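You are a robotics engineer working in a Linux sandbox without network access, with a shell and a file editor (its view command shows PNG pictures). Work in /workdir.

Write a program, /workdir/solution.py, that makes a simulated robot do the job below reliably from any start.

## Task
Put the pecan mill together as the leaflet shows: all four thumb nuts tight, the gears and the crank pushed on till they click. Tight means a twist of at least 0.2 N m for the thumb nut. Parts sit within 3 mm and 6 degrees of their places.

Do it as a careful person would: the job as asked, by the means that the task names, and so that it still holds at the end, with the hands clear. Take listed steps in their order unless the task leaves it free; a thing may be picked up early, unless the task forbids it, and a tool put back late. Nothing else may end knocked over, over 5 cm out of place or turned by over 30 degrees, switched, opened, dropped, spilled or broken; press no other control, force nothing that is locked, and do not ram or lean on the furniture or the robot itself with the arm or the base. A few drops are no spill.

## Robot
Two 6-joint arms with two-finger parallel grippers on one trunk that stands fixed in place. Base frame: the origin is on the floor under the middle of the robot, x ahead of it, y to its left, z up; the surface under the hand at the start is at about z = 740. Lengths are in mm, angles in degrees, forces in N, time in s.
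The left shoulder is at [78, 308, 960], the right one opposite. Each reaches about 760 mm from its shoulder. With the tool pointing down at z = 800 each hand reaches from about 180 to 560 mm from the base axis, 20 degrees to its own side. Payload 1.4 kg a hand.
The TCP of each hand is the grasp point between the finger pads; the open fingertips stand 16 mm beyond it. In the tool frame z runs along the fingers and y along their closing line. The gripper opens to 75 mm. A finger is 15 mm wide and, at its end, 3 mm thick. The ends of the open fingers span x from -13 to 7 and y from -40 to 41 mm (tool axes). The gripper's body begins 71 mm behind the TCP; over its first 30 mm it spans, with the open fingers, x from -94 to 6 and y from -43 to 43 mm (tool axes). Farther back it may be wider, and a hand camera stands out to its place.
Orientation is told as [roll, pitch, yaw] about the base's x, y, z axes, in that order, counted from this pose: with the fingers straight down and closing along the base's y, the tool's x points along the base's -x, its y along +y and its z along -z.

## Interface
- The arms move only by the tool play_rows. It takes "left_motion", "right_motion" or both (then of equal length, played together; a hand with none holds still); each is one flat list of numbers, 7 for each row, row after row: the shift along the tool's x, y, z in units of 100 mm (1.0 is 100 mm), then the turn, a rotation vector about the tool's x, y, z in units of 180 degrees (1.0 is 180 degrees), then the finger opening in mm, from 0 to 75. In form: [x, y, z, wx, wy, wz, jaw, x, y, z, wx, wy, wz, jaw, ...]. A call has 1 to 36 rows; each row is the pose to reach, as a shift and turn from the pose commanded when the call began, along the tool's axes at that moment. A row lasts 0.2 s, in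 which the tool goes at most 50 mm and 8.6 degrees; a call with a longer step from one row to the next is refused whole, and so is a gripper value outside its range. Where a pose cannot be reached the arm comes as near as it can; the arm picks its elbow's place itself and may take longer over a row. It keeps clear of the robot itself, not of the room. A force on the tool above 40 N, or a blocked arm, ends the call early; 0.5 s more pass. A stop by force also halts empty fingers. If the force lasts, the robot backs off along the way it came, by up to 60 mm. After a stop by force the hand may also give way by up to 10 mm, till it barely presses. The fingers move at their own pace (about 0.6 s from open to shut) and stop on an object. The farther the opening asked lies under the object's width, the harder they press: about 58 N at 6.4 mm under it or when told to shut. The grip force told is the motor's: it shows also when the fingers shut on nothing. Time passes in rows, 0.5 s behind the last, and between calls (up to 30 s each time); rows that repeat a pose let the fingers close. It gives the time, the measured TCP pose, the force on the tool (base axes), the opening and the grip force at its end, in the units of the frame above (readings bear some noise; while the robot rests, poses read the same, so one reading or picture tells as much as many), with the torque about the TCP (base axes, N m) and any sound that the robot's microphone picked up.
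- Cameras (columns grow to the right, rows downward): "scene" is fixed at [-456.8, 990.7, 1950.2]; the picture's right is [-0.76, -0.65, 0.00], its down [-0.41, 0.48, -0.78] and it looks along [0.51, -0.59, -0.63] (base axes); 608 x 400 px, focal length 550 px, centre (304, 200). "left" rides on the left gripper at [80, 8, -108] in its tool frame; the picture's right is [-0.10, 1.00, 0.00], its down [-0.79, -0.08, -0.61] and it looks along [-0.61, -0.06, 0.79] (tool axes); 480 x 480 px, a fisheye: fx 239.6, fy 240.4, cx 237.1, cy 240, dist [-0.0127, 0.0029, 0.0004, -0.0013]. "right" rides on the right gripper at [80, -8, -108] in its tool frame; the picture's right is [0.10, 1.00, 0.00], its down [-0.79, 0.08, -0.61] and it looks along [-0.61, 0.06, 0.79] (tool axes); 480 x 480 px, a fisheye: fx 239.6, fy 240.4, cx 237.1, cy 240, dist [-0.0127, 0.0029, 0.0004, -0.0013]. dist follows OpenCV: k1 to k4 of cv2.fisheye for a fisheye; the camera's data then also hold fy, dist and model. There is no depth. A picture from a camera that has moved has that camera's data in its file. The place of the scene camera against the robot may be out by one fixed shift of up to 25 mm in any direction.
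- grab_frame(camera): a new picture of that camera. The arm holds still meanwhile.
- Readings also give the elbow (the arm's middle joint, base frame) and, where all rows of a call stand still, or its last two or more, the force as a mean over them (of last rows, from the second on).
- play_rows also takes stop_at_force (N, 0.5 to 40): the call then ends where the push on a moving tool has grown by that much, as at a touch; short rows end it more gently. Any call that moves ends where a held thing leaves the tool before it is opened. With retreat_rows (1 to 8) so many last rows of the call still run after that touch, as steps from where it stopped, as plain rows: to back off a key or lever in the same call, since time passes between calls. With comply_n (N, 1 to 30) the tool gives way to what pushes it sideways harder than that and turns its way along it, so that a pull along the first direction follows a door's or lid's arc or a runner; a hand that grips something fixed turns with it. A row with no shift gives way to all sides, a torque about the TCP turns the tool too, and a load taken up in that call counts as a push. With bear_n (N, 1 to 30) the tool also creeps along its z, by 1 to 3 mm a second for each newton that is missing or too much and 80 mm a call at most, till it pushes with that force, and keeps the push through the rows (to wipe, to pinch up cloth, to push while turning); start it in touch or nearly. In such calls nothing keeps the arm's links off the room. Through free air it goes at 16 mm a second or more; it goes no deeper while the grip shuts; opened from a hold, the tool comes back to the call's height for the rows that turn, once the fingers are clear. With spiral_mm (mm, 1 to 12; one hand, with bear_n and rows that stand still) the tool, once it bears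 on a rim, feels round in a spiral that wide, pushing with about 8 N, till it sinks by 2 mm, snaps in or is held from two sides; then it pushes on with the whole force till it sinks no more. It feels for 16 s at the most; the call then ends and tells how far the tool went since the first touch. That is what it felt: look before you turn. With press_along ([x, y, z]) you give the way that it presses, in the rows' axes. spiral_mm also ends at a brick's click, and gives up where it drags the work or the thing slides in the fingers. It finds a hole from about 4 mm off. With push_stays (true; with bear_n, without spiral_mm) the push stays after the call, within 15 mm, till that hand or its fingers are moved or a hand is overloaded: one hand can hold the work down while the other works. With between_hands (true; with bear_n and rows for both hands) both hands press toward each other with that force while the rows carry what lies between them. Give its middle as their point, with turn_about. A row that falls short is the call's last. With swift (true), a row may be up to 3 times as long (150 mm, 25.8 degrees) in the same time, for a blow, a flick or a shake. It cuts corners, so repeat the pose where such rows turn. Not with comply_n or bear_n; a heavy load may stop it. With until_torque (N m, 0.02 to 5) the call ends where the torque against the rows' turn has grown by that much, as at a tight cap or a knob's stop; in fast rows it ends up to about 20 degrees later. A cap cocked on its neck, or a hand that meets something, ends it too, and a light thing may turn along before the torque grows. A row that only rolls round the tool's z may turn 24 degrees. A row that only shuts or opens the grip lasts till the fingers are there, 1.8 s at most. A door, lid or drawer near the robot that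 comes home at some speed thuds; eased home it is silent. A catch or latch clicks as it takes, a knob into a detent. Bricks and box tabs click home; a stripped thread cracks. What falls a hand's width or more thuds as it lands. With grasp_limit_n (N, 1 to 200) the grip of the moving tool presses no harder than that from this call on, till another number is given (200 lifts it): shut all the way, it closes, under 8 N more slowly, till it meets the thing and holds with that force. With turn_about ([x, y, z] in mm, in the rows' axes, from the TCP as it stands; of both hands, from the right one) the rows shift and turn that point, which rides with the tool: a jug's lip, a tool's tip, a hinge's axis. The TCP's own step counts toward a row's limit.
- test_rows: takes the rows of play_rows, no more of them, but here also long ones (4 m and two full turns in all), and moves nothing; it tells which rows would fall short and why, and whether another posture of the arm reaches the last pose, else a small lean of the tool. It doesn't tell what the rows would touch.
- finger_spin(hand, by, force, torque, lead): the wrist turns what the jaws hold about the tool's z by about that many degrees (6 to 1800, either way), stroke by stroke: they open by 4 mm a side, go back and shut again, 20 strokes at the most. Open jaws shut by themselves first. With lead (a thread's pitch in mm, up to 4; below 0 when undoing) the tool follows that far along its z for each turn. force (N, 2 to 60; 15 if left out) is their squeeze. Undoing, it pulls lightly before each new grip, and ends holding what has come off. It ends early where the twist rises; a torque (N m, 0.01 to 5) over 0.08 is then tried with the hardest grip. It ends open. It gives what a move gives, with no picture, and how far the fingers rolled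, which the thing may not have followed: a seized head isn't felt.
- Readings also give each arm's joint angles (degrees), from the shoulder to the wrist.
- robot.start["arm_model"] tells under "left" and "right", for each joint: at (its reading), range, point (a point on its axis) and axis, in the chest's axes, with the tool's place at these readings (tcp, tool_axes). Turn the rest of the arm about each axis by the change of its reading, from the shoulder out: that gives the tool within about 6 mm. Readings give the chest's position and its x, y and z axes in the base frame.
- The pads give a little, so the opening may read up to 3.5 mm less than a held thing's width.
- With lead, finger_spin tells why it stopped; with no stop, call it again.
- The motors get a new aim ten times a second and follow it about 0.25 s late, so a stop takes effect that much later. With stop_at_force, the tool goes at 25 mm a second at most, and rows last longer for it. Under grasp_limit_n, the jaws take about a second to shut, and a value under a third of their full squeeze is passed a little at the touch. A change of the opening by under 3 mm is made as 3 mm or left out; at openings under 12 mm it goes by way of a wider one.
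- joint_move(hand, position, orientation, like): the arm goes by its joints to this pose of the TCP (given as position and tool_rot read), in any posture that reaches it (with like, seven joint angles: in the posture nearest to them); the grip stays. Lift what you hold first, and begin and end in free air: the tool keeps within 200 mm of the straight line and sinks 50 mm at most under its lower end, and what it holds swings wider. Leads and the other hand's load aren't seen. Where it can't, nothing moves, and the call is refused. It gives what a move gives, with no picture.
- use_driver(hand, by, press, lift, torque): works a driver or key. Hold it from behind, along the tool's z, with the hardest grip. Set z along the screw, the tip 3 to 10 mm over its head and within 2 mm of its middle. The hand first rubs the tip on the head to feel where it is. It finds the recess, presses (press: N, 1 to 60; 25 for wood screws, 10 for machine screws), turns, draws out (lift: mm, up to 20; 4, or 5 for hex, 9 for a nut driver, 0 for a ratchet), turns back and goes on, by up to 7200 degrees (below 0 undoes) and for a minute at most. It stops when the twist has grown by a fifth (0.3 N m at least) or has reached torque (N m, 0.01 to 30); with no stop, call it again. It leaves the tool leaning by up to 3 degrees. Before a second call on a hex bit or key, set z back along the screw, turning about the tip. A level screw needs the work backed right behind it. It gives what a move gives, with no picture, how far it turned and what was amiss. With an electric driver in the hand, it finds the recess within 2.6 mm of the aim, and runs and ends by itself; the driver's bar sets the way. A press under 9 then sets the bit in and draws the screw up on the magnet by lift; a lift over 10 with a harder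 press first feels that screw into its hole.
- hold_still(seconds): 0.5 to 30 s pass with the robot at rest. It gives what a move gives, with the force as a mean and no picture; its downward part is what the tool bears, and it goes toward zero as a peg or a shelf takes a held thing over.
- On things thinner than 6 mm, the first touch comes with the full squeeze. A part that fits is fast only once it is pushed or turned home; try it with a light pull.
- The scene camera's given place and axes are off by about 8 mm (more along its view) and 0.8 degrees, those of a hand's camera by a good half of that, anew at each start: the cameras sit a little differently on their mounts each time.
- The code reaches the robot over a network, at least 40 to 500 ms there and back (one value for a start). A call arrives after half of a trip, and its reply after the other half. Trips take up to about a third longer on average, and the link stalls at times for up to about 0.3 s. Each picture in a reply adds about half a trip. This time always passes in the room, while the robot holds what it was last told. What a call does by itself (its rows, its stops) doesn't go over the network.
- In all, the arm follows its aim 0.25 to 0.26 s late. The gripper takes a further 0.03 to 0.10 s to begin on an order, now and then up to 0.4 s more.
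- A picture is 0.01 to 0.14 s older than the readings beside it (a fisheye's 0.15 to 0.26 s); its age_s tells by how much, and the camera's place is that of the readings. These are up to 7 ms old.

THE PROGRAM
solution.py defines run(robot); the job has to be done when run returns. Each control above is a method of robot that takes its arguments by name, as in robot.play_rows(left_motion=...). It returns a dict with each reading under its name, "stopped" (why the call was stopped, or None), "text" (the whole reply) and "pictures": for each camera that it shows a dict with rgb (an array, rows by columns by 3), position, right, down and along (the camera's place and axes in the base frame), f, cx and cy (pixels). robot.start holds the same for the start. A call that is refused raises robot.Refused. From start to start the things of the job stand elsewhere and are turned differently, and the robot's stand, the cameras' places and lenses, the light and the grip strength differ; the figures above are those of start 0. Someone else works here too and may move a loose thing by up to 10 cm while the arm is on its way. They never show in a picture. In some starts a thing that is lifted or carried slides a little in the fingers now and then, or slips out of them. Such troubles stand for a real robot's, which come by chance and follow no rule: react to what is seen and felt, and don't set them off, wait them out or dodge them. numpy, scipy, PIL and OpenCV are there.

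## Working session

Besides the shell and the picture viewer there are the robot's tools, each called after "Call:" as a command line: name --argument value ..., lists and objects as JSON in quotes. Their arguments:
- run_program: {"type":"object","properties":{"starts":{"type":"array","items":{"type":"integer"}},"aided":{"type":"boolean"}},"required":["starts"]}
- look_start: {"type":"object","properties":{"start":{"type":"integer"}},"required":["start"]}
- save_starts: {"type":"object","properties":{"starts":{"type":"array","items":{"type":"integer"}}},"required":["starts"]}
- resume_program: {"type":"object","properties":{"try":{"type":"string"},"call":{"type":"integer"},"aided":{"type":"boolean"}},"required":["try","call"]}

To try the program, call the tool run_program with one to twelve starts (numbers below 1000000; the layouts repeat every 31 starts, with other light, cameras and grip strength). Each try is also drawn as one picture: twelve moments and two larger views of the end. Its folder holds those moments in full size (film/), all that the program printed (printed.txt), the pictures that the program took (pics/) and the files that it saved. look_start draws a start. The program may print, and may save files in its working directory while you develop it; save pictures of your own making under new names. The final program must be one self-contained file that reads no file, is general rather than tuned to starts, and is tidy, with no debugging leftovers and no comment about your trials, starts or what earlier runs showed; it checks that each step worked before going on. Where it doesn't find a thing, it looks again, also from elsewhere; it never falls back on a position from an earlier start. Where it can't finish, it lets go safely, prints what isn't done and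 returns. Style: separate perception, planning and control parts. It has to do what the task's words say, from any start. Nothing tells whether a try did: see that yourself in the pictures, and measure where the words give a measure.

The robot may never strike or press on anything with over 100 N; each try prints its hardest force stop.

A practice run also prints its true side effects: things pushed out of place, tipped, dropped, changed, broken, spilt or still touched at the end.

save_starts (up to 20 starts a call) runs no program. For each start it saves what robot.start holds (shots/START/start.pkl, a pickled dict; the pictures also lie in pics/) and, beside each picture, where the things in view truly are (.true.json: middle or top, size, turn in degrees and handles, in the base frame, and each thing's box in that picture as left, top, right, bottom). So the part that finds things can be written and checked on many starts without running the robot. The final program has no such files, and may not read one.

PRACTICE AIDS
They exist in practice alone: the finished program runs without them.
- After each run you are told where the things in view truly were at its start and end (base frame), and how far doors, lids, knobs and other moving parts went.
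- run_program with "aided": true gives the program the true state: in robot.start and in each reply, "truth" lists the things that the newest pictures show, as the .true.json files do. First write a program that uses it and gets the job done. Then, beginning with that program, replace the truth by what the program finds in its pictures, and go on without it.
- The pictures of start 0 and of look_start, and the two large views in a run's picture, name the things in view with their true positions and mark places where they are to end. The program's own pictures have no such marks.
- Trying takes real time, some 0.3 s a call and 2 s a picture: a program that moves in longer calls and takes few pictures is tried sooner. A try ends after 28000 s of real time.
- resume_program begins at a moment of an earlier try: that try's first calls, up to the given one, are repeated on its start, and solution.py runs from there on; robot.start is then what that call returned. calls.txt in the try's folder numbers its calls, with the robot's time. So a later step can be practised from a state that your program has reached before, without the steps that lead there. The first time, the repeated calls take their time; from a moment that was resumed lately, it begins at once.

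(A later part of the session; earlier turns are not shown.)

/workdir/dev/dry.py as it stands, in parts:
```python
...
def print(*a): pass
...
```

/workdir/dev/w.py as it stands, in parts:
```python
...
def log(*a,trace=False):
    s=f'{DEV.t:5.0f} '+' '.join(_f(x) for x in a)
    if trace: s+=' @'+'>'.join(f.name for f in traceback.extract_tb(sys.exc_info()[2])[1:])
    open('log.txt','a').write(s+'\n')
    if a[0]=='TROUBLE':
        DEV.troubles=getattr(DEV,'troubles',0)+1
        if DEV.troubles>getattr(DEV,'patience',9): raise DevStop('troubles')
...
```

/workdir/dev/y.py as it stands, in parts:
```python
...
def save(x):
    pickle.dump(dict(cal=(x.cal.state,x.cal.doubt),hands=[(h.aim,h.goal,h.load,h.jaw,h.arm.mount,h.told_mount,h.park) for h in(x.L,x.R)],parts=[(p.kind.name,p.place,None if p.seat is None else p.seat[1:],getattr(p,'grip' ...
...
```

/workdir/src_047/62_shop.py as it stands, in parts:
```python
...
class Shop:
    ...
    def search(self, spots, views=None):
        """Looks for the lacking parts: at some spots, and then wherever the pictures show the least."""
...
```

```bash
cd /workdir && grep -v "^ *File\|^    " runs/047_start192/log.txt | awk '$1<=1500' | grep -v "stroke\|   mill \|   held\|   in \|touch\|see again\|  down\|  shut" | cut -c1-190 | awk '!/   drag/' | head -170
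```

```text
  123 stock [664.2 20.7] 178 lacking [hopper lid] [[0.7 -0.6 -1.5 0.8 1.1 0.0 0.2 1.5 0.7 -0.5 -0.7 -0.2 -0.2 0.1] [-0.2 -0.5 -1.5 1.3 0.6 -2.5 0.2 1.3 2.4 0.2 -0.2 0.0 -0.3 -0.1]]
  187 search 0 32 [[hopper lid [629.0 -421.0 740.0] 1.14]] doubtful []
  187 STEP 1 standing the frame within reach calls 68 cpu 33
  187 shove [495.0 -75.0] -105 19 [brass gear black gear]
  187 take brass gear [515.0 -139.0 740.0] -1 cost 1.2 jaw 34 z [0.5 0.1 -0.9]
  223   see brass gear 0.95 [1.0 1.7 0.3 0.0 -0.1 -0.0]
  226   see brass gear 1.03 [1.1 0.7 0.2 0.1 -0.1 0.0]
  243 lay brass gear [568.0 -276.0 740.0]
  257 take black gear [428.0 -91.0 740.0] 1 cost 1.6 jaw 34 z [0.2 -0.2 -0.9]
  268   see black gear 1.14 [-0.7 -6.1 0.3 -0.1 -0.0 -0.1]
  270   see black gear 1.08 [-0.7 0.5 0.2 -0.1 -0.1 0.3]
  286 lay black gear [448.0 108.0 740.0]
  301 drag -1 18 19 19 to [495.0 -75.0] -105
  320   grasp mill [1.0 -0.7 -0.4 -0.2 0.4 -0.0]
  406 shove [495.0 -75.0] -105 3 []
  406 drag -1 6 3 3 to [495.0 -75.0] -105
  422   grasp mill [0.5 0.2 -0.0 -0.1 0.0 -0.0]
  440 shove [500.0 -75.0] -105 2 []
  440 STEP 2 putting the catch box in calls 216 cpu 67
  440 take catch box [517.0 177.0 740.0] 1 cost 4.1 jaw 17.2 z [-0.1 -0.2 -1.0]
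  455   see catch box 1.12 [3.1 -0.0 -0.3 -0.4 -0.2 -0.7]
  457   see catch box 1.06 [0.2 -0.5 -0.1 0.6 -0.1 0.3]
  463 insert catch box left z [-0.0 -0.2 -1.0]
  478   mouth [1.5 -119.3 29.5] [TRUE [[-2.0 -116.3 30.0] 0 1 [747.0 793.0]]]
  491   probe 0 27.9 [-1.4 1.0 0.9]
  498   probe 3 28.5 [-1.8 0.5 0.1]
  506   probe -3 14.5 [2.3 14.4 1.6]
  517   confirm catch box 0.93 [0.5 0.2 0.5 -1.5 -0.3 -1.7] [TRUE [[0.3 -62.9 30.0] 0 0 [748.0 792.0]]]
  517 STEP 3 sliding the catch box home calls 249 cpu 69
  517 push left [0.7 -0.2 -0.6] 0.5
  528   confirm catch box 1.5 [0.4 -43.2 2.1 2.6 -0.4 1.1] [TRUE [[0.3 -62.9 30.0] 0 0 [748.0 792.0]]]
  538   pushed 4.1
  538   confirm catch box 1.48 [-0.3 -2.8 2.9 2.5 0.9 2.2] [TRUE [[0.5 -21.5 30.0] 0 0 [748.0 792.0]]]
  556   confirm catch box 1.27 [1.8 -0.4 -1.4 -0.8 -1.6 0.2] [TRUE [[0.5 -21.5 30.0] 0 0 [748.0 792.0]]]
  567   confirm catch box 1.37 [-0.4 -3.5 0.4 -1.8 1.0 1.6] [TRUE [[0.5 -21.5 30.0] 0 0 [748.0 792.0]]]
  578   confirm catch box 1.33 [1.3 -0.9 0.4 0.3 0.2 -0.2] [TRUE [[0.5 -21.5 30.0] 0 0 [748.0 792.0]]]
  588   confirm catch box 1.32 [-0.7 -3.3 -0.2 -1.9 0.8 1.6] [TRUE [[0.5 -21.5 30.0] 0 0 [748.0 792.0]]]
  588 TROUBLE the catch box does not slide home @slide_box_home
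  591 push right [0.7 -0.2 -0.6] 0.5
  595   confirm catch box 1.7 [2.2 -3.0 3.0 2.5 0.2 -1.1] [TRUE [[0.5 -21.5 30.0] 0 0 [748.0 792.0]]]
  606   pushed 1.0
  606 STEP 4 putting the white bearing in calls 282 cpu 72
  606 take white bearing [402.0 69.0 740.0] 1 cost 1.1 jaw 24 z [0.3 -0.4 -0.9]
  618   see white bearing 1.44 [-2.1 0.9 1.7 0.8 -0.4 -0.8]
  621   see white bearing 1.25 [-1.8 1.1 0.9 -0.1 0.2 0.5]
  627 lay white bearing [400.0 84.0 740.0]
  642 take white bearing [400.0 84.0 740.0] -1 cost 5.3 jaw 24 z [0.1 0.5 -0.9]
  655   see white bearing 1.3 [-3.6 -3.5 1.8 -0.3 0.2 0.8]
  657   see white bearing 1.28 [0.1 -0.0 0.7 -0.4 0.2 -0.4]
  663 lay white bearing [400.0 96.0 740.0]
  676 take white bearing [400.0 96.0 740.0] -1 cost 10.4 jaw 24 z [0.1 0.5 -0.9]
  677   see white bearing 1.48 [2.2 -2.2 1.8 0.4 -0.1 0.6]
  679   see white bearing 1.26 [-0.5 2.6 0.4 0.2 -0.6 -0.5]
  685 lay white bearing [400.0 96.0 740.0]
  698 take white bearing [400.0 96.0 740.0] -1 cost 15.4 jaw 24 z [0.1 0.5 -0.9]
  699   see white bearing 1.44 [3.4 -1.1 2.4 0.7 0.1 0.9]
  702   see white bearing 1.35 [-1.1 1.1 -0.0 -0.0 -0.6 -0.8]
  714 TROUBLE no good grip on the white bearing is to be had @put_in>fetch
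  714 lay white bearing [400.0 108.0 740.0]
  727 TROUBLE there is no place for the mill within reach @recover>stand_mill
  745 take white bearing [400.0 108.0 740.0] -1 cost 15.3 jaw 24 z [0.3 0.4 -0.9]
  747   see white bearing 1.52 [2.2 -0.9 1.9 0.5 0.1 0.6]
  749   see white bearing 1.35 [-0.2 0.6 0.4 0.0 -0.5 -0.5]
  755 insert white bearing right z [0.1 0.5 -0.9]
  769   aside 0.46 0.69 1.01 [0.7 -0.0 0.4 -2.5 -1.3 0.1]
  786   mouth [-0.9 44.8 170.7] [TRUE [[-1.1 46.4 172.0] 0 1 [899.0 925.0]]]
  797   probe 0 41.5 [-2.5 -0.7 -10.1]
  812   confirm white bearing 1.26 [0.1 -0.2 0.3 0.0 -0.1 -0.1] [TRUE [[-0.8 45.5 102.0] 0 0 [830.0 855.0]]]
  812 STEP 5 putting the white bearing in calls 383 cpu 94
  812 take white bearing [718.0 342.0 741.0] 1 cost 4.0 jaw 24 z [0.6 -0.1 -0.8]
  824   see white bearing 1.38 [2.2 1.6 -2.0 0.4 -0.2 -0.8]
  826   see white bearing 1.18 [-0.6 0.9 -1.3 -0.1 -0.1 0.7]
  832 lay white bearing [412.0 144.0 740.0]
  851 take white bearing [412.0 144.0 740.0] -1 cost 12.8 jaw 24 z [0.3 0.4 -0.9]
  866   see white bearing 0.38 [2.6 1.5 0.7 0.0 0.0 1.9]
  866 TROUBLE the white bearing is not where it was @put_in>fetch>take>venture>close_in
  936   inspect 4 [[[415.5 149.9 744.2] [-9.9 1.4 -0.0] 1.29] [[417.6 146.3 745.4] [-9.9 1.3 -0.0] 1.33]] [[[404.0 152.0 745.0] 83.0 90] [[546.0 -83.0 842.0] -105.0 0]]
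  936 search 0 3 [[white bearing [416.0 150.0 744.0] 1.29]] doubtful []
  936 take white bearing [418.0 146.0 745.0] 1 cost 4.7 jaw 39 z [0.0 -0.0 -1.0]
  943   see white bearing 1.61 [-2.0 0.2 1.1 -0.1 -0.1 -0.0]
  945   see white bearing 1.48 [-0.2 0.2 -1.0 -0.1 -0.1 0.1]
  956   missed [1.7 1.0 -9.4 -0.1 0.4 0.1]
  959 TROUBLE the fingers have missed the white bearing @put_in>fetch>take>seize
  962 take white bearing [418.0 148.0 746.0] 1 cost 9.0 jaw 39 z [0.0 0.2 -1.0]
  964   see white bearing 1.54 [1.5 -0.1 1.5 -0.0 -0.2 0.2]
  966   see white bearing 1.42 [-1.4 0.5 -1.2 0.1 0.2 0.1]
  977   missed [0.4 0.6 -10.7 0.0 0.6 0.2]
  981 TROUBLE the fingers have missed the white bearing @put_in>fetch>take>seize
  983 take white bearing [418.0 148.0 746.0] 1 cost 4.6 jaw 39 z [-0.0 -0.3 -0.9]
  991   see white bearing 1.59 [2.8 0.3 3.3 -0.0 -0.3 0.0]
  993   see white bearing 1.58 [0.9 0.1 -0.7 0.1 0.1 0.1]
 1008 hand over white bearing to grip 10
 1020   see white bearing 0.99 [-0.9 2.3 -0.8 3.5 -1.8 -0.1]
 1022   see white bearing 0.89 [-0.0 1.3 -0.3 2.5 0.3 0.2]
 1038 insert white bearing right z [0.1 0.2 -1.0]
 1049   aside 0.46 0.67 0.87 [1.2 0.0 0.7 -0.2 -0.3 0.2]
 1059   mouth [-1.3 -43.8 171.2] [TRUE [[-0.3 -41.4 172.0] -1 1 [899.0 925.0]]]
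 1080   confirm white bearing 1.37 [0.0 0.4 -0.1 2.0 0.7 -0.1] [TRUE [[-0.1 -42.3 102.0] 0 0 [830.0 855.0]]]
 1080 STEP 6 putting the black roller in calls 497 cpu 105
 1080 take black roller [750.0 251.0 768.0] 1 cost 3.9 jaw 50 z [0.8 -0.2 -0.6]
 1092   see black roller 1.29 [5.0 1.0 -0.6 0.1 -0.0 -0.2]
 1094   see black roller 1.08 [0.4 4.1 -0.8 -0.5 0.0 0.2]
 1109 hand over black roller to grip 65
 1119   see black roller 1.03 [1.6 -1.8 -0.6 0.3 -0.1 -1.2]
 1121   see black roller 1.11 [0.4 0.1 -0.2 -0.7 -0.0 -0.1]
 1141 insert black roller right z [0.1 0.6 -0.8]
 1153   aside 0.49 0.66 1.17 [3.6 -0.1 3.4 2.7 -12.7 -0.2]
 1169   mouth [-19.5 -8.8 159.3] [TRUE [[-21.8 -7.8 160.0] -178 90 [877.0 923.0]]]
 1186   confirm black roller 0.0 [0.0 0.0 0.0 0.0 0.0 0.0] [TRUE [[-20.5 -8.5 114.0] -179 90 [831.0 878.0]]]
 1194   confirm black roller 1.11 [0.1 0.0 -1.1 -0.6 0.0 1.9] [TRUE [[-20.5 -8.5 114.0] -179 90 [831.0 878.0]]]
 1194 STEP 7 putting the silver roller in calls 552 cpu 108
 1194 TROUBLE no hand reaches the silver roller's place @put_in>fetch>make_way
 1196 shove [480.0 -50.0] -60 8 []
 1196 drag -1 6 8 8 to [480.0 -50.0] -60
 1227   grasp mill [1.3 0.8 0.1 -0.1 0.1 -0.1]
 1268 shove [485.0 -46.0] -65 2 []
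 1268 take silver roller [759.0 182.0 769.0] 1 cost 5.6 jaw 57.2 z [0.9 -0.0 -0.5]
 1287   see silver roller 0.88 [6.6 -0.2 -1.6 -0.2 -0.0 0.5]
 1289   see silver roller 1.07 [0.7 1.1 -1.1 -0.8 0.0 -0.1]
 1300   missed [-9.9 -5.2 -1.2 0.7 -1.3 -0.9]
 1304 TROUBLE the fingers have missed the silver roller @put_in>fetch>take>seize
 1306 rake silver roller [761.0 175.0 766.0] 1 2.8 [-75.0 0.0 0.0] z [0.9 0.0 -0.4]
 1313   see silver roller 0.99 [-17.4 -7.2 -5.0 -0.3 -0.0 5.1]
 1313 TROUBLE the silver roller lies a little elsewhere @put_in>fetch>make_way>rake_in>venture>close_in
 1316 rake silver roller [751.0 192.0 761.0] 1 3.1 [-39.0 -22.5 0.0] z [0.9 0.0 -0.4]
 1329   see silver roller 1.21 [15.5 -8.4 0.8 0.0 -0.0 -3.0]
 1329 TROUBLE the silver roller lies a little elsewhere @put_in>fetch>make_way>rake_in>venture>close_in
 1333 rake silver roller [746.0 175.0 762.0] 1 2.8 [-75.0 0.0 0.0] z [0.9 -0.2 -0.4]
 1345   see silver roller 1.05 [-10.8 1.5 6.1 0.4 -0.0 2.6]
 1345 TROUBLE the silver roller lies a little elsewhere @put_in>fetch>make_way>rake_in>venture>close_in
 1349 take silver roller [746.0 186.0 768.0] 1 cost 4.1 jaw 50 z [0.8 -0.1 -0.6]
 1356   see silver roller 0.7 [10.9 -0.9 -5.0 -0.1 0.0 -1.4]
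 1356 TROUBLE the silver roller lies a little elsewhere @put_in>fetch>take>venture>close_in
 1358 rake silver roller [748.0 175.0 763.0] 1 2.9 [-75.0 0.0 0.0] z [0.9 -0.2 -0.4]
 1369   see silver roller 1.26 [4.9 -1.9 -1.0 0.2 -0.0 -0.4]
 1371   see silver roller 1.21 [0.4 -2.5 -1.9 0.3 0.0 0.2]
 1377   rake down 1.4
 1388   raked [-77.0 0.3 -5.6]
 1415 search 0 3 [[silver roller [694.0 189.0 767.0] 1.18]] doubtful []
 1415 take silver roller [694.0 189.0 767.0] 1 cost 2.2 jaw 50 z [0.8 -0.1 -0.6]
 1420   see silver roller 0.89 [-0.6 2.3 -0.6 0.2 0.0 0.5]
 1423   see silver roller 0.83 [1.4 1.0 1.4 -0.4 -0.0 -1.0]
 1429 hand over silver roller to grip 65
 1442   see silver roller 1.2 [1.6 -2.1 -0.2 -0.0 -0.1 -1.1]
 1444   see silver roller 1.0 [-0.1 -0.0 0.5 0.7 0.0 -0.6]
 1464 hand over silver roller to grip 65
 1472   see silver roller 1.08 [-0.5 2.7 -1.6 -0.8 -0.1 -1.1]
 1475   see silver roller 1.1 [-0.2 0.7 -0.7 0.3 -0.0 0.1]
 1499 insert silver roller left z [0.3 -0.6 -0.8]
```

View /workdir/runs/047_start192/film.png

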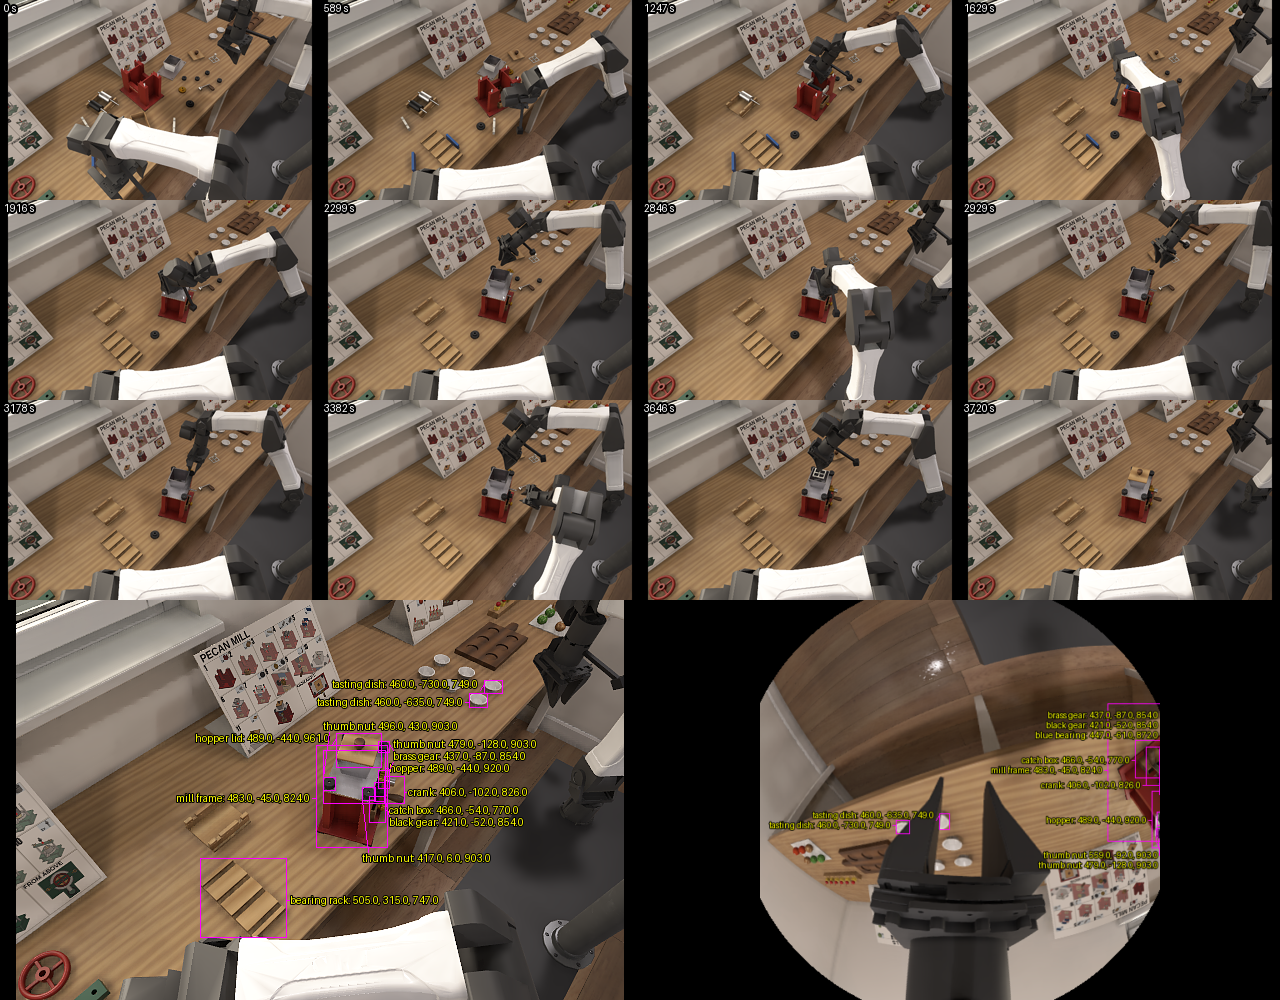

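```bash
cd /workdir && ls runs/047_start192/film; python3 - <<'E'
from PIL import Image
import glob
fs=sorted(glob.glob('runs/047_start192/film/*.png'))
ims=[Image.open(f).convert('RGB').crop((140,140,330,290)).resize((760,600),Image.LANCZOS) for f in (fs[0],fs[2],fs[-1] if Image.open(fs[-1]).size==Image.open(fs[0]).size else fs[11])]
W=Image.new('RGB',(760*3,600))
for k,i in enumerate(ims): W.paste(i,(760*k,0))
W.save('v/a.jpg')
E
```

```text
00_0s.png
01_589s.png
02_1247s.png
03_1629s.png
04_1916s.png
05_2299s.png
06_2846s.png
07_2929s.png
08_3178s.png
09_3382s.png
10_3646s.png
11_3720s.png
```

View /workdir/v/a.jpg

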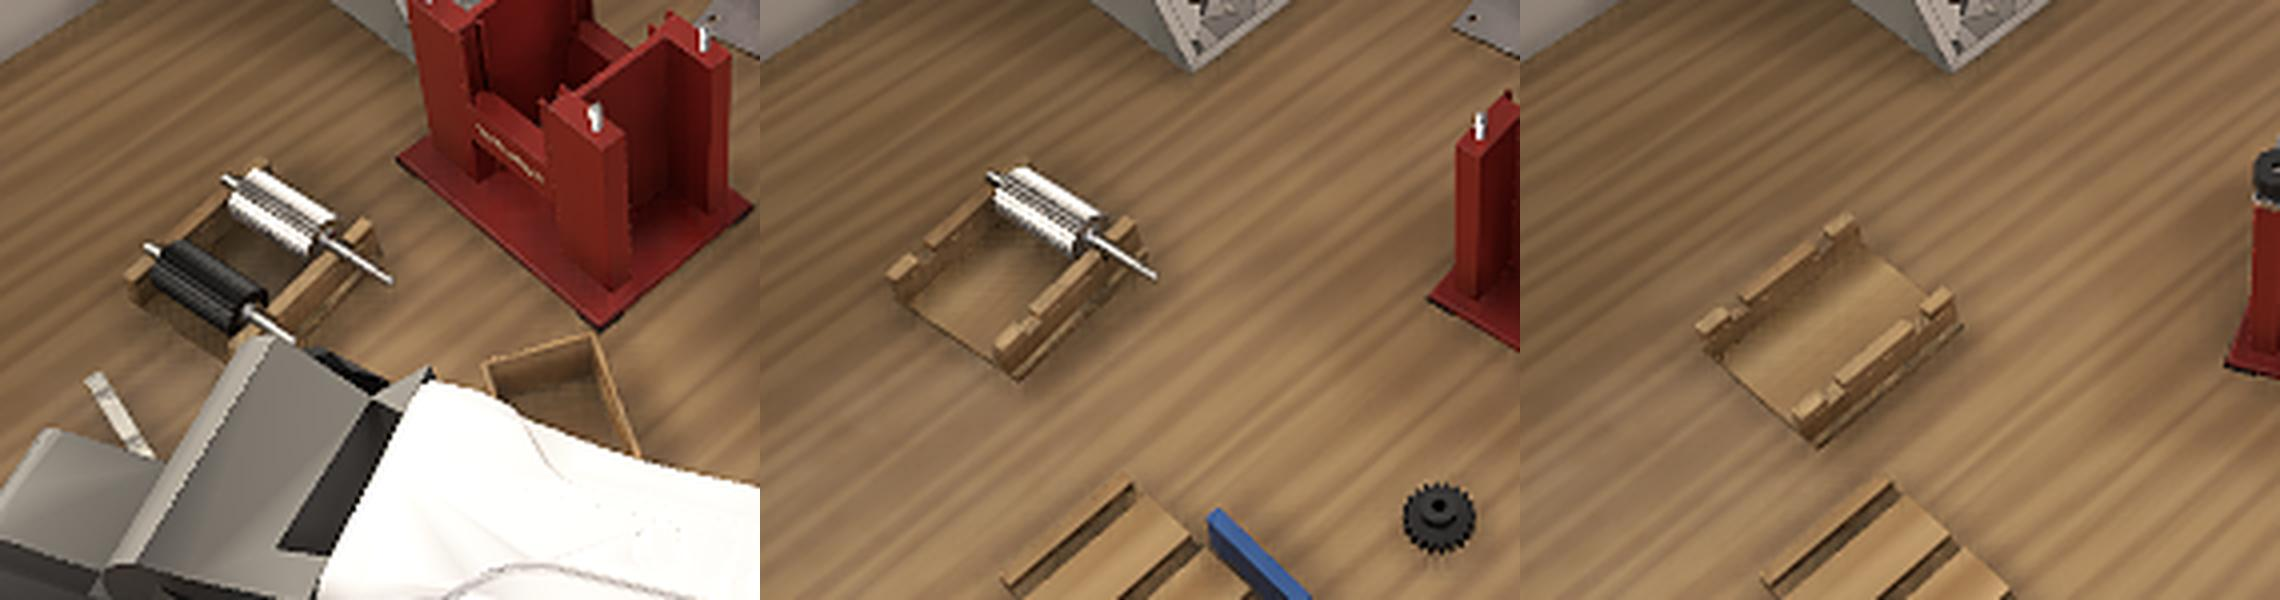

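```bash
cd /workdir && cat > /tmp/s.py <<'E'
import re,glob,numpy as np
for f in sorted(glob.glob('runs/04[3-7]*/log.txt')):
    L=[l.rstrip() for l in open(f) if re.match(r' *\d+ ',l)]
    for i in range(len(L)-12):
        if '   shut ' in L[i] and 'SLID' in L[i+1]:
            j=i
            while ' take ' not in L[j] and 'hand over' not in L[j]: j-=1
            if 'nut' not in L[j] and 'gear' not in L[j]: continue
            k=i+2; out=[]
            while k<len(L) and not ('STEP' in L[k] or 'TROUBLE' in L[k] or ' take ' in L[k]):
                if re.search('mouth|aside|lay |hand over',L[k]): out.append(L[k][6:110])
                k+=1
            print(f[5:17],L[j][:30],L[i+1][6:],'probes',sum('probe' in x for x in L[i:k])); print('\n'.join('        '+o for o in out+[L[min(k,len(L)-1)][:90]]))
E
python3 /tmp/s.py; grep -h " rake " runs/04[3-7]*/log.txt | grep -v down | cut -c1-120
```

```text
043_start149   846 take thumb nut [431.0 -1   held 0.68 SLID [-1.9 -0.2 -2.6 0.4 -4.4 -0.0] w 24.1 probes 0
          aside 0.54 0.74 0.86 [1.2 0.0 5.1 0.6 -1.1 -0.9]
          896 TROUBLE the thumb nut sits askew in the left hand @put_in>insert>take_aim>check_hold
043_start149   970 take thumb nut [435.0 -1   held 0.72 SLID [-1.6 0.4 -2.2 -0.1 -5.6 -0.6] w 24.1 probes 0
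          aside 0.54 0.72 0.81 [-1.0 0.1 2.4 0.5 -0.9 -0.7]
          mouth [-74.6 44.8 187.9] [TRUE [[-75.2 43.6 191.0] -67 9 [920.0 942.0]]]
         1053 STEP 12 tightening the thumb nut calls 501 cpu 68
043_start150  2723 take thumb nut [459.0 -3   held 0.74 SLID [-1.2 0.1 -2.7 0.1 -3.9 -0.3] w 24.4 probes 0
          aside 0.49 0.61 0.97 [-1.6 0.1 3.7 -0.0 -0.1 0.0]
          mouth [-72.2 -44.9 186.2] [TRUE [[-72.0 -44.7 189.0] 113 9 [918.0 941.0]]]
         2819 STEP 16 tightening the thumb nut calls 1021 cpu 110
043_start150  3543 take black gear [359.0 -   held 0.53 SLID [-2.4 0.5 -4.9 1.7 1.7 2.8] w 18.3 probes 2
          aside 0.49 0.66 1.27 [-3.5 -0.3 0.6 0.8 -0.6 0.5]
          mouth [-18.8 -91.6 113.8] [TRUE [[-17.5 -90.5 116.0] 179 88 [831.0 881.0]]]
         3696 STEP 20 putting the brass gear in calls 1283 cpu 121
044_start155  2021 take thumb nut [382.0 -4   held 0.71 SLID [0.1 0.8 -1.5 -1.1 -6.3 -0.2] w 24.8 probes 0
          mouth [-73.4 -43.7 186.0] [TRUE [[-74.6 -45.3 188.0] -148 7 [918.0 939.0]]]
         2102 STEP 16 tightening the thumb nut calls 837 cpu 91
044_start156  2246 take thumb nut [365.0 -2   held 0.69 SLID [-0.4 -0.6 -1.0 -0.8 -5.6 2.1] w 25.6 probes 1
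          aside 0.53 0.77 0.82 [-1.9 -0.3 5.9 -0.1 -0.4 0.2]
          mouth [-73.6 -46.1 184.3] [TRUE [[-73.7 46.1 163.0] -40 0 [895.0 912.0]]]
         2324 STEP 16 tightening the thumb nut calls 988 cpu 179
044_start161  1673 take thumb nut [400.0 -2   held 0.61 SLID [-2.5 -0.4 -2.6 -1.0 2.1 1.7] w 25.7 probes 0
          aside 0.45 0.7 0.95 [6.9 -0.9 7.1 0.0 0.2 0.0]
         1741 TROUBLE the thumb nut sits askew in the left hand @put_in>insert>take_aim>check_hold
044_start163  2714 take brass gear [508.0 2   held 0.51 SLID [4.2 -0.3 0.4 -0.8 2.7 -0.3] w 19.9 probes 0
          aside 0.61 0.67 1.35 [-5.9 -0.2 -3.6 -0.3 -1.3 -0.2]
         2799 TROUBLE the brass gear sits askew in the left hand @put_in>insert>take_aim>check_hol
045_start177  1367 take thumb nut [632.0 15   held 0.62 SLID [3.4 -0.1 2.7 1.0 -2.6 -1.2] w 25.9 probes 0
         1406 TROUBLE the thumb nut sits askew in the left hand @put_in>insert>take_aim>check_hold
047_start198  2227 take thumb nut [639.0 -1   held 0.64 SLID [-0.5 0.1 -3.2 -0.0 2.5 -0.2] w 24.8 probes 1
          aside 0.29 0.7 1.22 [1.5 0.3 -0.9 0.2 0.1 -0.2]
          mouth [72.9 -43.0 188.5] [TRUE [[73.9 -43.9 190.0] -100 1 [921.0 939.0]]]
         2295 STEP 18 tightening the thumb nut calls 895 cpu 107
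047_start199  2849 take thumb nut [611.0 36   held 0.71 SLID [-4.4 -0.7 -2.0 -0.4 -3.7 1.6] w 24.0 probes 2
          aside 0.5 0.63 0.81 [-2.6 -0.0 2.4 0.0 0.3 -0.1]
          mouth [73.8 -43.5 186.4] [TRUE [[81.2 -44.0 189.0] 135 8 [918.0 940.0]]]
         3173 STEP 18 tightening the thumb nut calls 1232 cpu 263
047_start201  2549 take thumb nut [520.0 -1   held 0.73 SLID [-2.3 -0.1 -2.2 -0.1 -0.2 0.5] w 24.1 probes 1
          aside 0.39 0.72 1.1 [-1.4 -0.2 1.9 -0.0 -0.3 0.1]
          mouth [74.3 -44.7 186.9] [TRUE [[72.7 -42.6 189.0] -37 1 [920.0 938.0]]]
         2644 STEP 18 tightening the thumb nut calls 962 cpu 121
 1564 rake blue bearing [798.0 146.0 745.0] 1 2.9 [-75.0 0.0 0.0] z [0.8 -0.5 -0.4]
 1648 rake blue bearing [754.0 147.0 745.0] 1 0.8 [-45.0 0.0 0.0] z [0.9 -0.2 -0.5]
 1730 rake blue bearing [722.0 148.0 745.0] 1 0.9 [-45.0 0.0 0.0] z [0.9 -0.2 -0.5]
 1823 rake blue bearing [701.0 150.0 745.0] 1 0.9 [-65.0 -37.5 0.0] z [0.9 0.0 -0.5]
 1921 rake blue bearing [671.0 134.0 745.0] 1 0.8 [-75.0 0.0 0.0] z [0.9 0.0 -0.5]
 2020 rake blue bearing [625.0 136.0 745.0] 1 0.6 [-75.0 0.0 0.0] z [0.9 0.0 -0.5]
 2208 rake black gear [666.0 -103.0 743.0] -1 0.1 [-39.0 -22.5 0.0] z [0.8 0.5 -0.4]
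 2224 rake black gear [679.0 -98.0 744.0] -1 0.3 [-65.0 -37.5 0.0] z [0.8 0.5 -0.4]
 2299 rake black gear [653.0 -126.0 742.0] -1 0.1 [-39.0 -22.5 0.0] z [0.8 0.5 -0.4]
 2336 rake thumb nut [661.0 19.0 740.0] 1 4.6 [-22.5 -39.0 0.0] z [0.5 -0.8 -0.4]
 2407 rake thumb nut [662.0 20.0 757.0] 1 3.3 [-39.0 22.5 0.0] z [0.5 -0.8 -0.4]
 2484 rake thumb nut [665.0 15.0 757.0] 1 5.7 [-22.5 -39.0 0.0] z [0.5 -0.8 -0.4]
  479 rake white bearing [165.0 322.0 740.0] 1 4.5 [75.0 0.0 0.0] z [-0.8 0.0 -0.6]
 1529 rake blue bearing [675.0 -11.0 745.0] -1 8.9 [-0.0 -75.0 0.0] z [0.6 0.1 -0.8]
 1608 rake blue bearing [681.0 -42.0 745.0] -1 4.3 [-39.0 -22.5 0.0] z [0.6 0.6 -0.6]
 1688 rake blue bearing [646.0 -54.0 745.0] -1 4.6 [-22.5 -39.0 0.0] z [0.6 0.6 -0.6]
 1773 rake blue bearing [624.0 -89.0 745.0] -1 5.0 [-0.0 -45.0 0.0] z [0.4 0.6 -0.7]
 1862 rake blue bearing [625.0 -125.0 745.0] -1 4.9 [-0.0 -45.0 0.0] z [0.4 0.6 -0.7]
 1944 rake blue bearing [627.0 -159.0 745.0] -1 5.0 [-22.5 -39.0 0.0] z [0.4 0.6 -0.7]
 2028 rake blue bearing [610.0 -183.0 745.0] -1 4.7 [-0.0 -75.0 0.0] z [0.4 0.6 -0.7]
 2110 rake blue bearing [616.0 -210.0 745.0] -1 4.3 [-22.5 -39.0 0.0] z [0.5 0.8 -0.4]
 2198 rake blue bearing [615.0 -209.0 745.0] -1 4.5 [-22.5 -39.0 0.0] z [0.4 0.6 -0.7]
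 2287 rake blue bearing [609.0 -229.0 745.0] -1 4.5 [-65.0 -37.5 0.0] z [0.5 0.5 -0.7]
 2358 rake blue bearing [608.0 -230.0 745.0] -1 4.5 [-65.0 -37.5 0.0] z [0.5 0.5 -0.7]
 2402 rake blue bearing [608.0 -230.0 745.0] -1 4.5 [-65.0 -37.5 0.0] z [0.5 0.5 -0.7]
 2443 rake blue bearing [608.0 -229.0 745.0] -1 4.5 [-65.0 -37.5 0.0] z [0.5 0.5 -0.7]
 2511 rake blue bearing [609.0 -229.0 745.0] -1 4.5 [-65.0 -37.5 0.0] z [0.5 0.5 -0.7]
 2549 rake blue bearing [607.0 -228.0 745.0] -1 4.5 [-65.0 -37.5 0.0] z [0.5 0.5 -0.7]
 2588 rake blue bearing [608.0 -229.0 745.0] -1 4.5 [-65.0 -37.5 0.0] z [0.5 0.5 -0.7]
 2632 rake blue bearing [607.0 -230.0 745.0] -1 4.5 [-65.0 -37.5 0.0] z [0.5 0.5 -0.7]
 2711 rake blue bearing [608.0 -229.0 745.0] -1 4.5 [-65.0 -37.5 0.0] z [0.5 0.5 -0.7]
 2809 rake blue bearing [609.0 -231.0 745.0] -1 4.5 [-65.0 -37.5 0.0] z [0.5 0.5 -0.7]
 2847 rake blue bearing [609.0 -229.0 745.0] -1 4.5 [-65.0 -37.5 0.0] z [0.5 0.5 -0.7]
 4860 rake thumb nut [181.0 44.0 753.0] 1 4.9 [39.0 22.5 0.0] z [-0.6 -0.6 -0.6]
 1002 rake silver roller [762.0 188.0 767.0] 1 2.8 [-45.0 0.0 0.0] z [0.9 0.0 -0.4]
 2251 rake thumb nut [707.0 -52.0 740.0] -1 1.6 [-75.0 0.0 0.0] z [0.9 0.2 -0.4]
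 2524 rake thumb nut [677.0 5.0 740.0] -1 0.3 [-65.0 -37.5 0.0] z [0.8 0.5 -0.4]
 2917 rake thumb nut [711.0 -49.0 743.0] -1 0.9 [-45.0 0.0 0.0] z [0.9 0.0 -0.4]
 2634 rake thumb nut [635.0 731.0 753.0] 1 2.9 [-65.0 -37.5 0.0] z [0.8 0.5 -0.4]
 3589 rake thumb nut [633.0 733.0 753.0] 1 3.0 [-65.0 -37.5 0.0] z [0.9 0.2 -0.4]
  857 rake blue bearing [759.0 520.0 740.0] 1 1.6 [-22.5 39.0 0.0] z [0.9 -0.2 -0.4]
 2074 rake thumb nut [747.0 -148.0 740.0] -1 1.0 [-65.0 -37.5 0.0] z [0.9 0.2 -0.5]
 2142 rake thumb nut [752.0 -149.0 743.0] -1 1.1 [-75.0 0.0 0.0] z [0.9 0.2 -0.4]
  472 rake white bearing [166.0 321.0 740.0] 1 4.6 [75.0 0.0 0.0] z [-0.8 0.0 -0.6]
 1306 rake silver roller [761.0 175.0 766.0] 1 2.8 [-75.0 0.0 0.0] z [0.9 0.0 -0.4]
 1316 rake silver roller [751.0 192.0 761.0] 1 3.1 [-39.0 -22.5 0.0] z [0.9 0.0 -0.4]
 1333 rake silver roller [746.0 175.0 762.0] 1 2.8 [-75.0 0.0 0.0] z [0.9 -0.2 -0.4]
 1358 rake silver roller [748.0 175.0 763.0] 1 2.9 [-75.0 0.0 0.0] z [0.9 -0.2 -0.4]
 1028 rake silver roller [707.0 297.0 770.0] 1 4.1 [-37.5 65.0 0.0] z [0.6 -0.6 -0.6]
 2423 rake thumb nut [708.0 -52.0 740.0] -1 0.3 [-75.0 0.0 0.0] z [0.9 0.2 -0.4]
```

```bash
cd /workdir; ls; ls src; wc -l src/*; diff -r src src_047 && echo same
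```

```text
__pycache__
data
dev
loc.py
mk.sh
mont.py
pics
runs
shots
solution.py
src
src_038
src_040
src_041
src_043
src_044
src_045
src_046
src_047
src_old
start0
tab.py
tab2.py
v
00_head.py
10_geometry.py
20_shapes.py
25_parts.py
30_vision.py
40_arms.py
42_bench.py
43_finder.py
44_sights.py
45_kit.py
48_bench.py
50_planning.py
52_transfer.py
54_millplan.py
60_control.py
62_shop.py
64_handling.py
66_fitting.py
70_job.py
    14 src/00_head.py
    88 src/10_geometry.py
   117 src/20_shapes.py
   109 src/25_parts.py
   236 src/30_vision.py
   198 src/40_arms.py
    71 src/42_bench.py
   208 src/43_finder.py
   108 src/44_sights.py
   194 src/45_kit.py
   111 src/48_bench.py
   157 src/50_planning.py
   367 src/52_transfer.py
   157 src/54_millplan.py
   261 src/60_control.py
   182 src/62_shop.py
   286 src/64_handling.py
   476 src/66_fitting.py
    87 src/70_job.py
  3427 total
same
```

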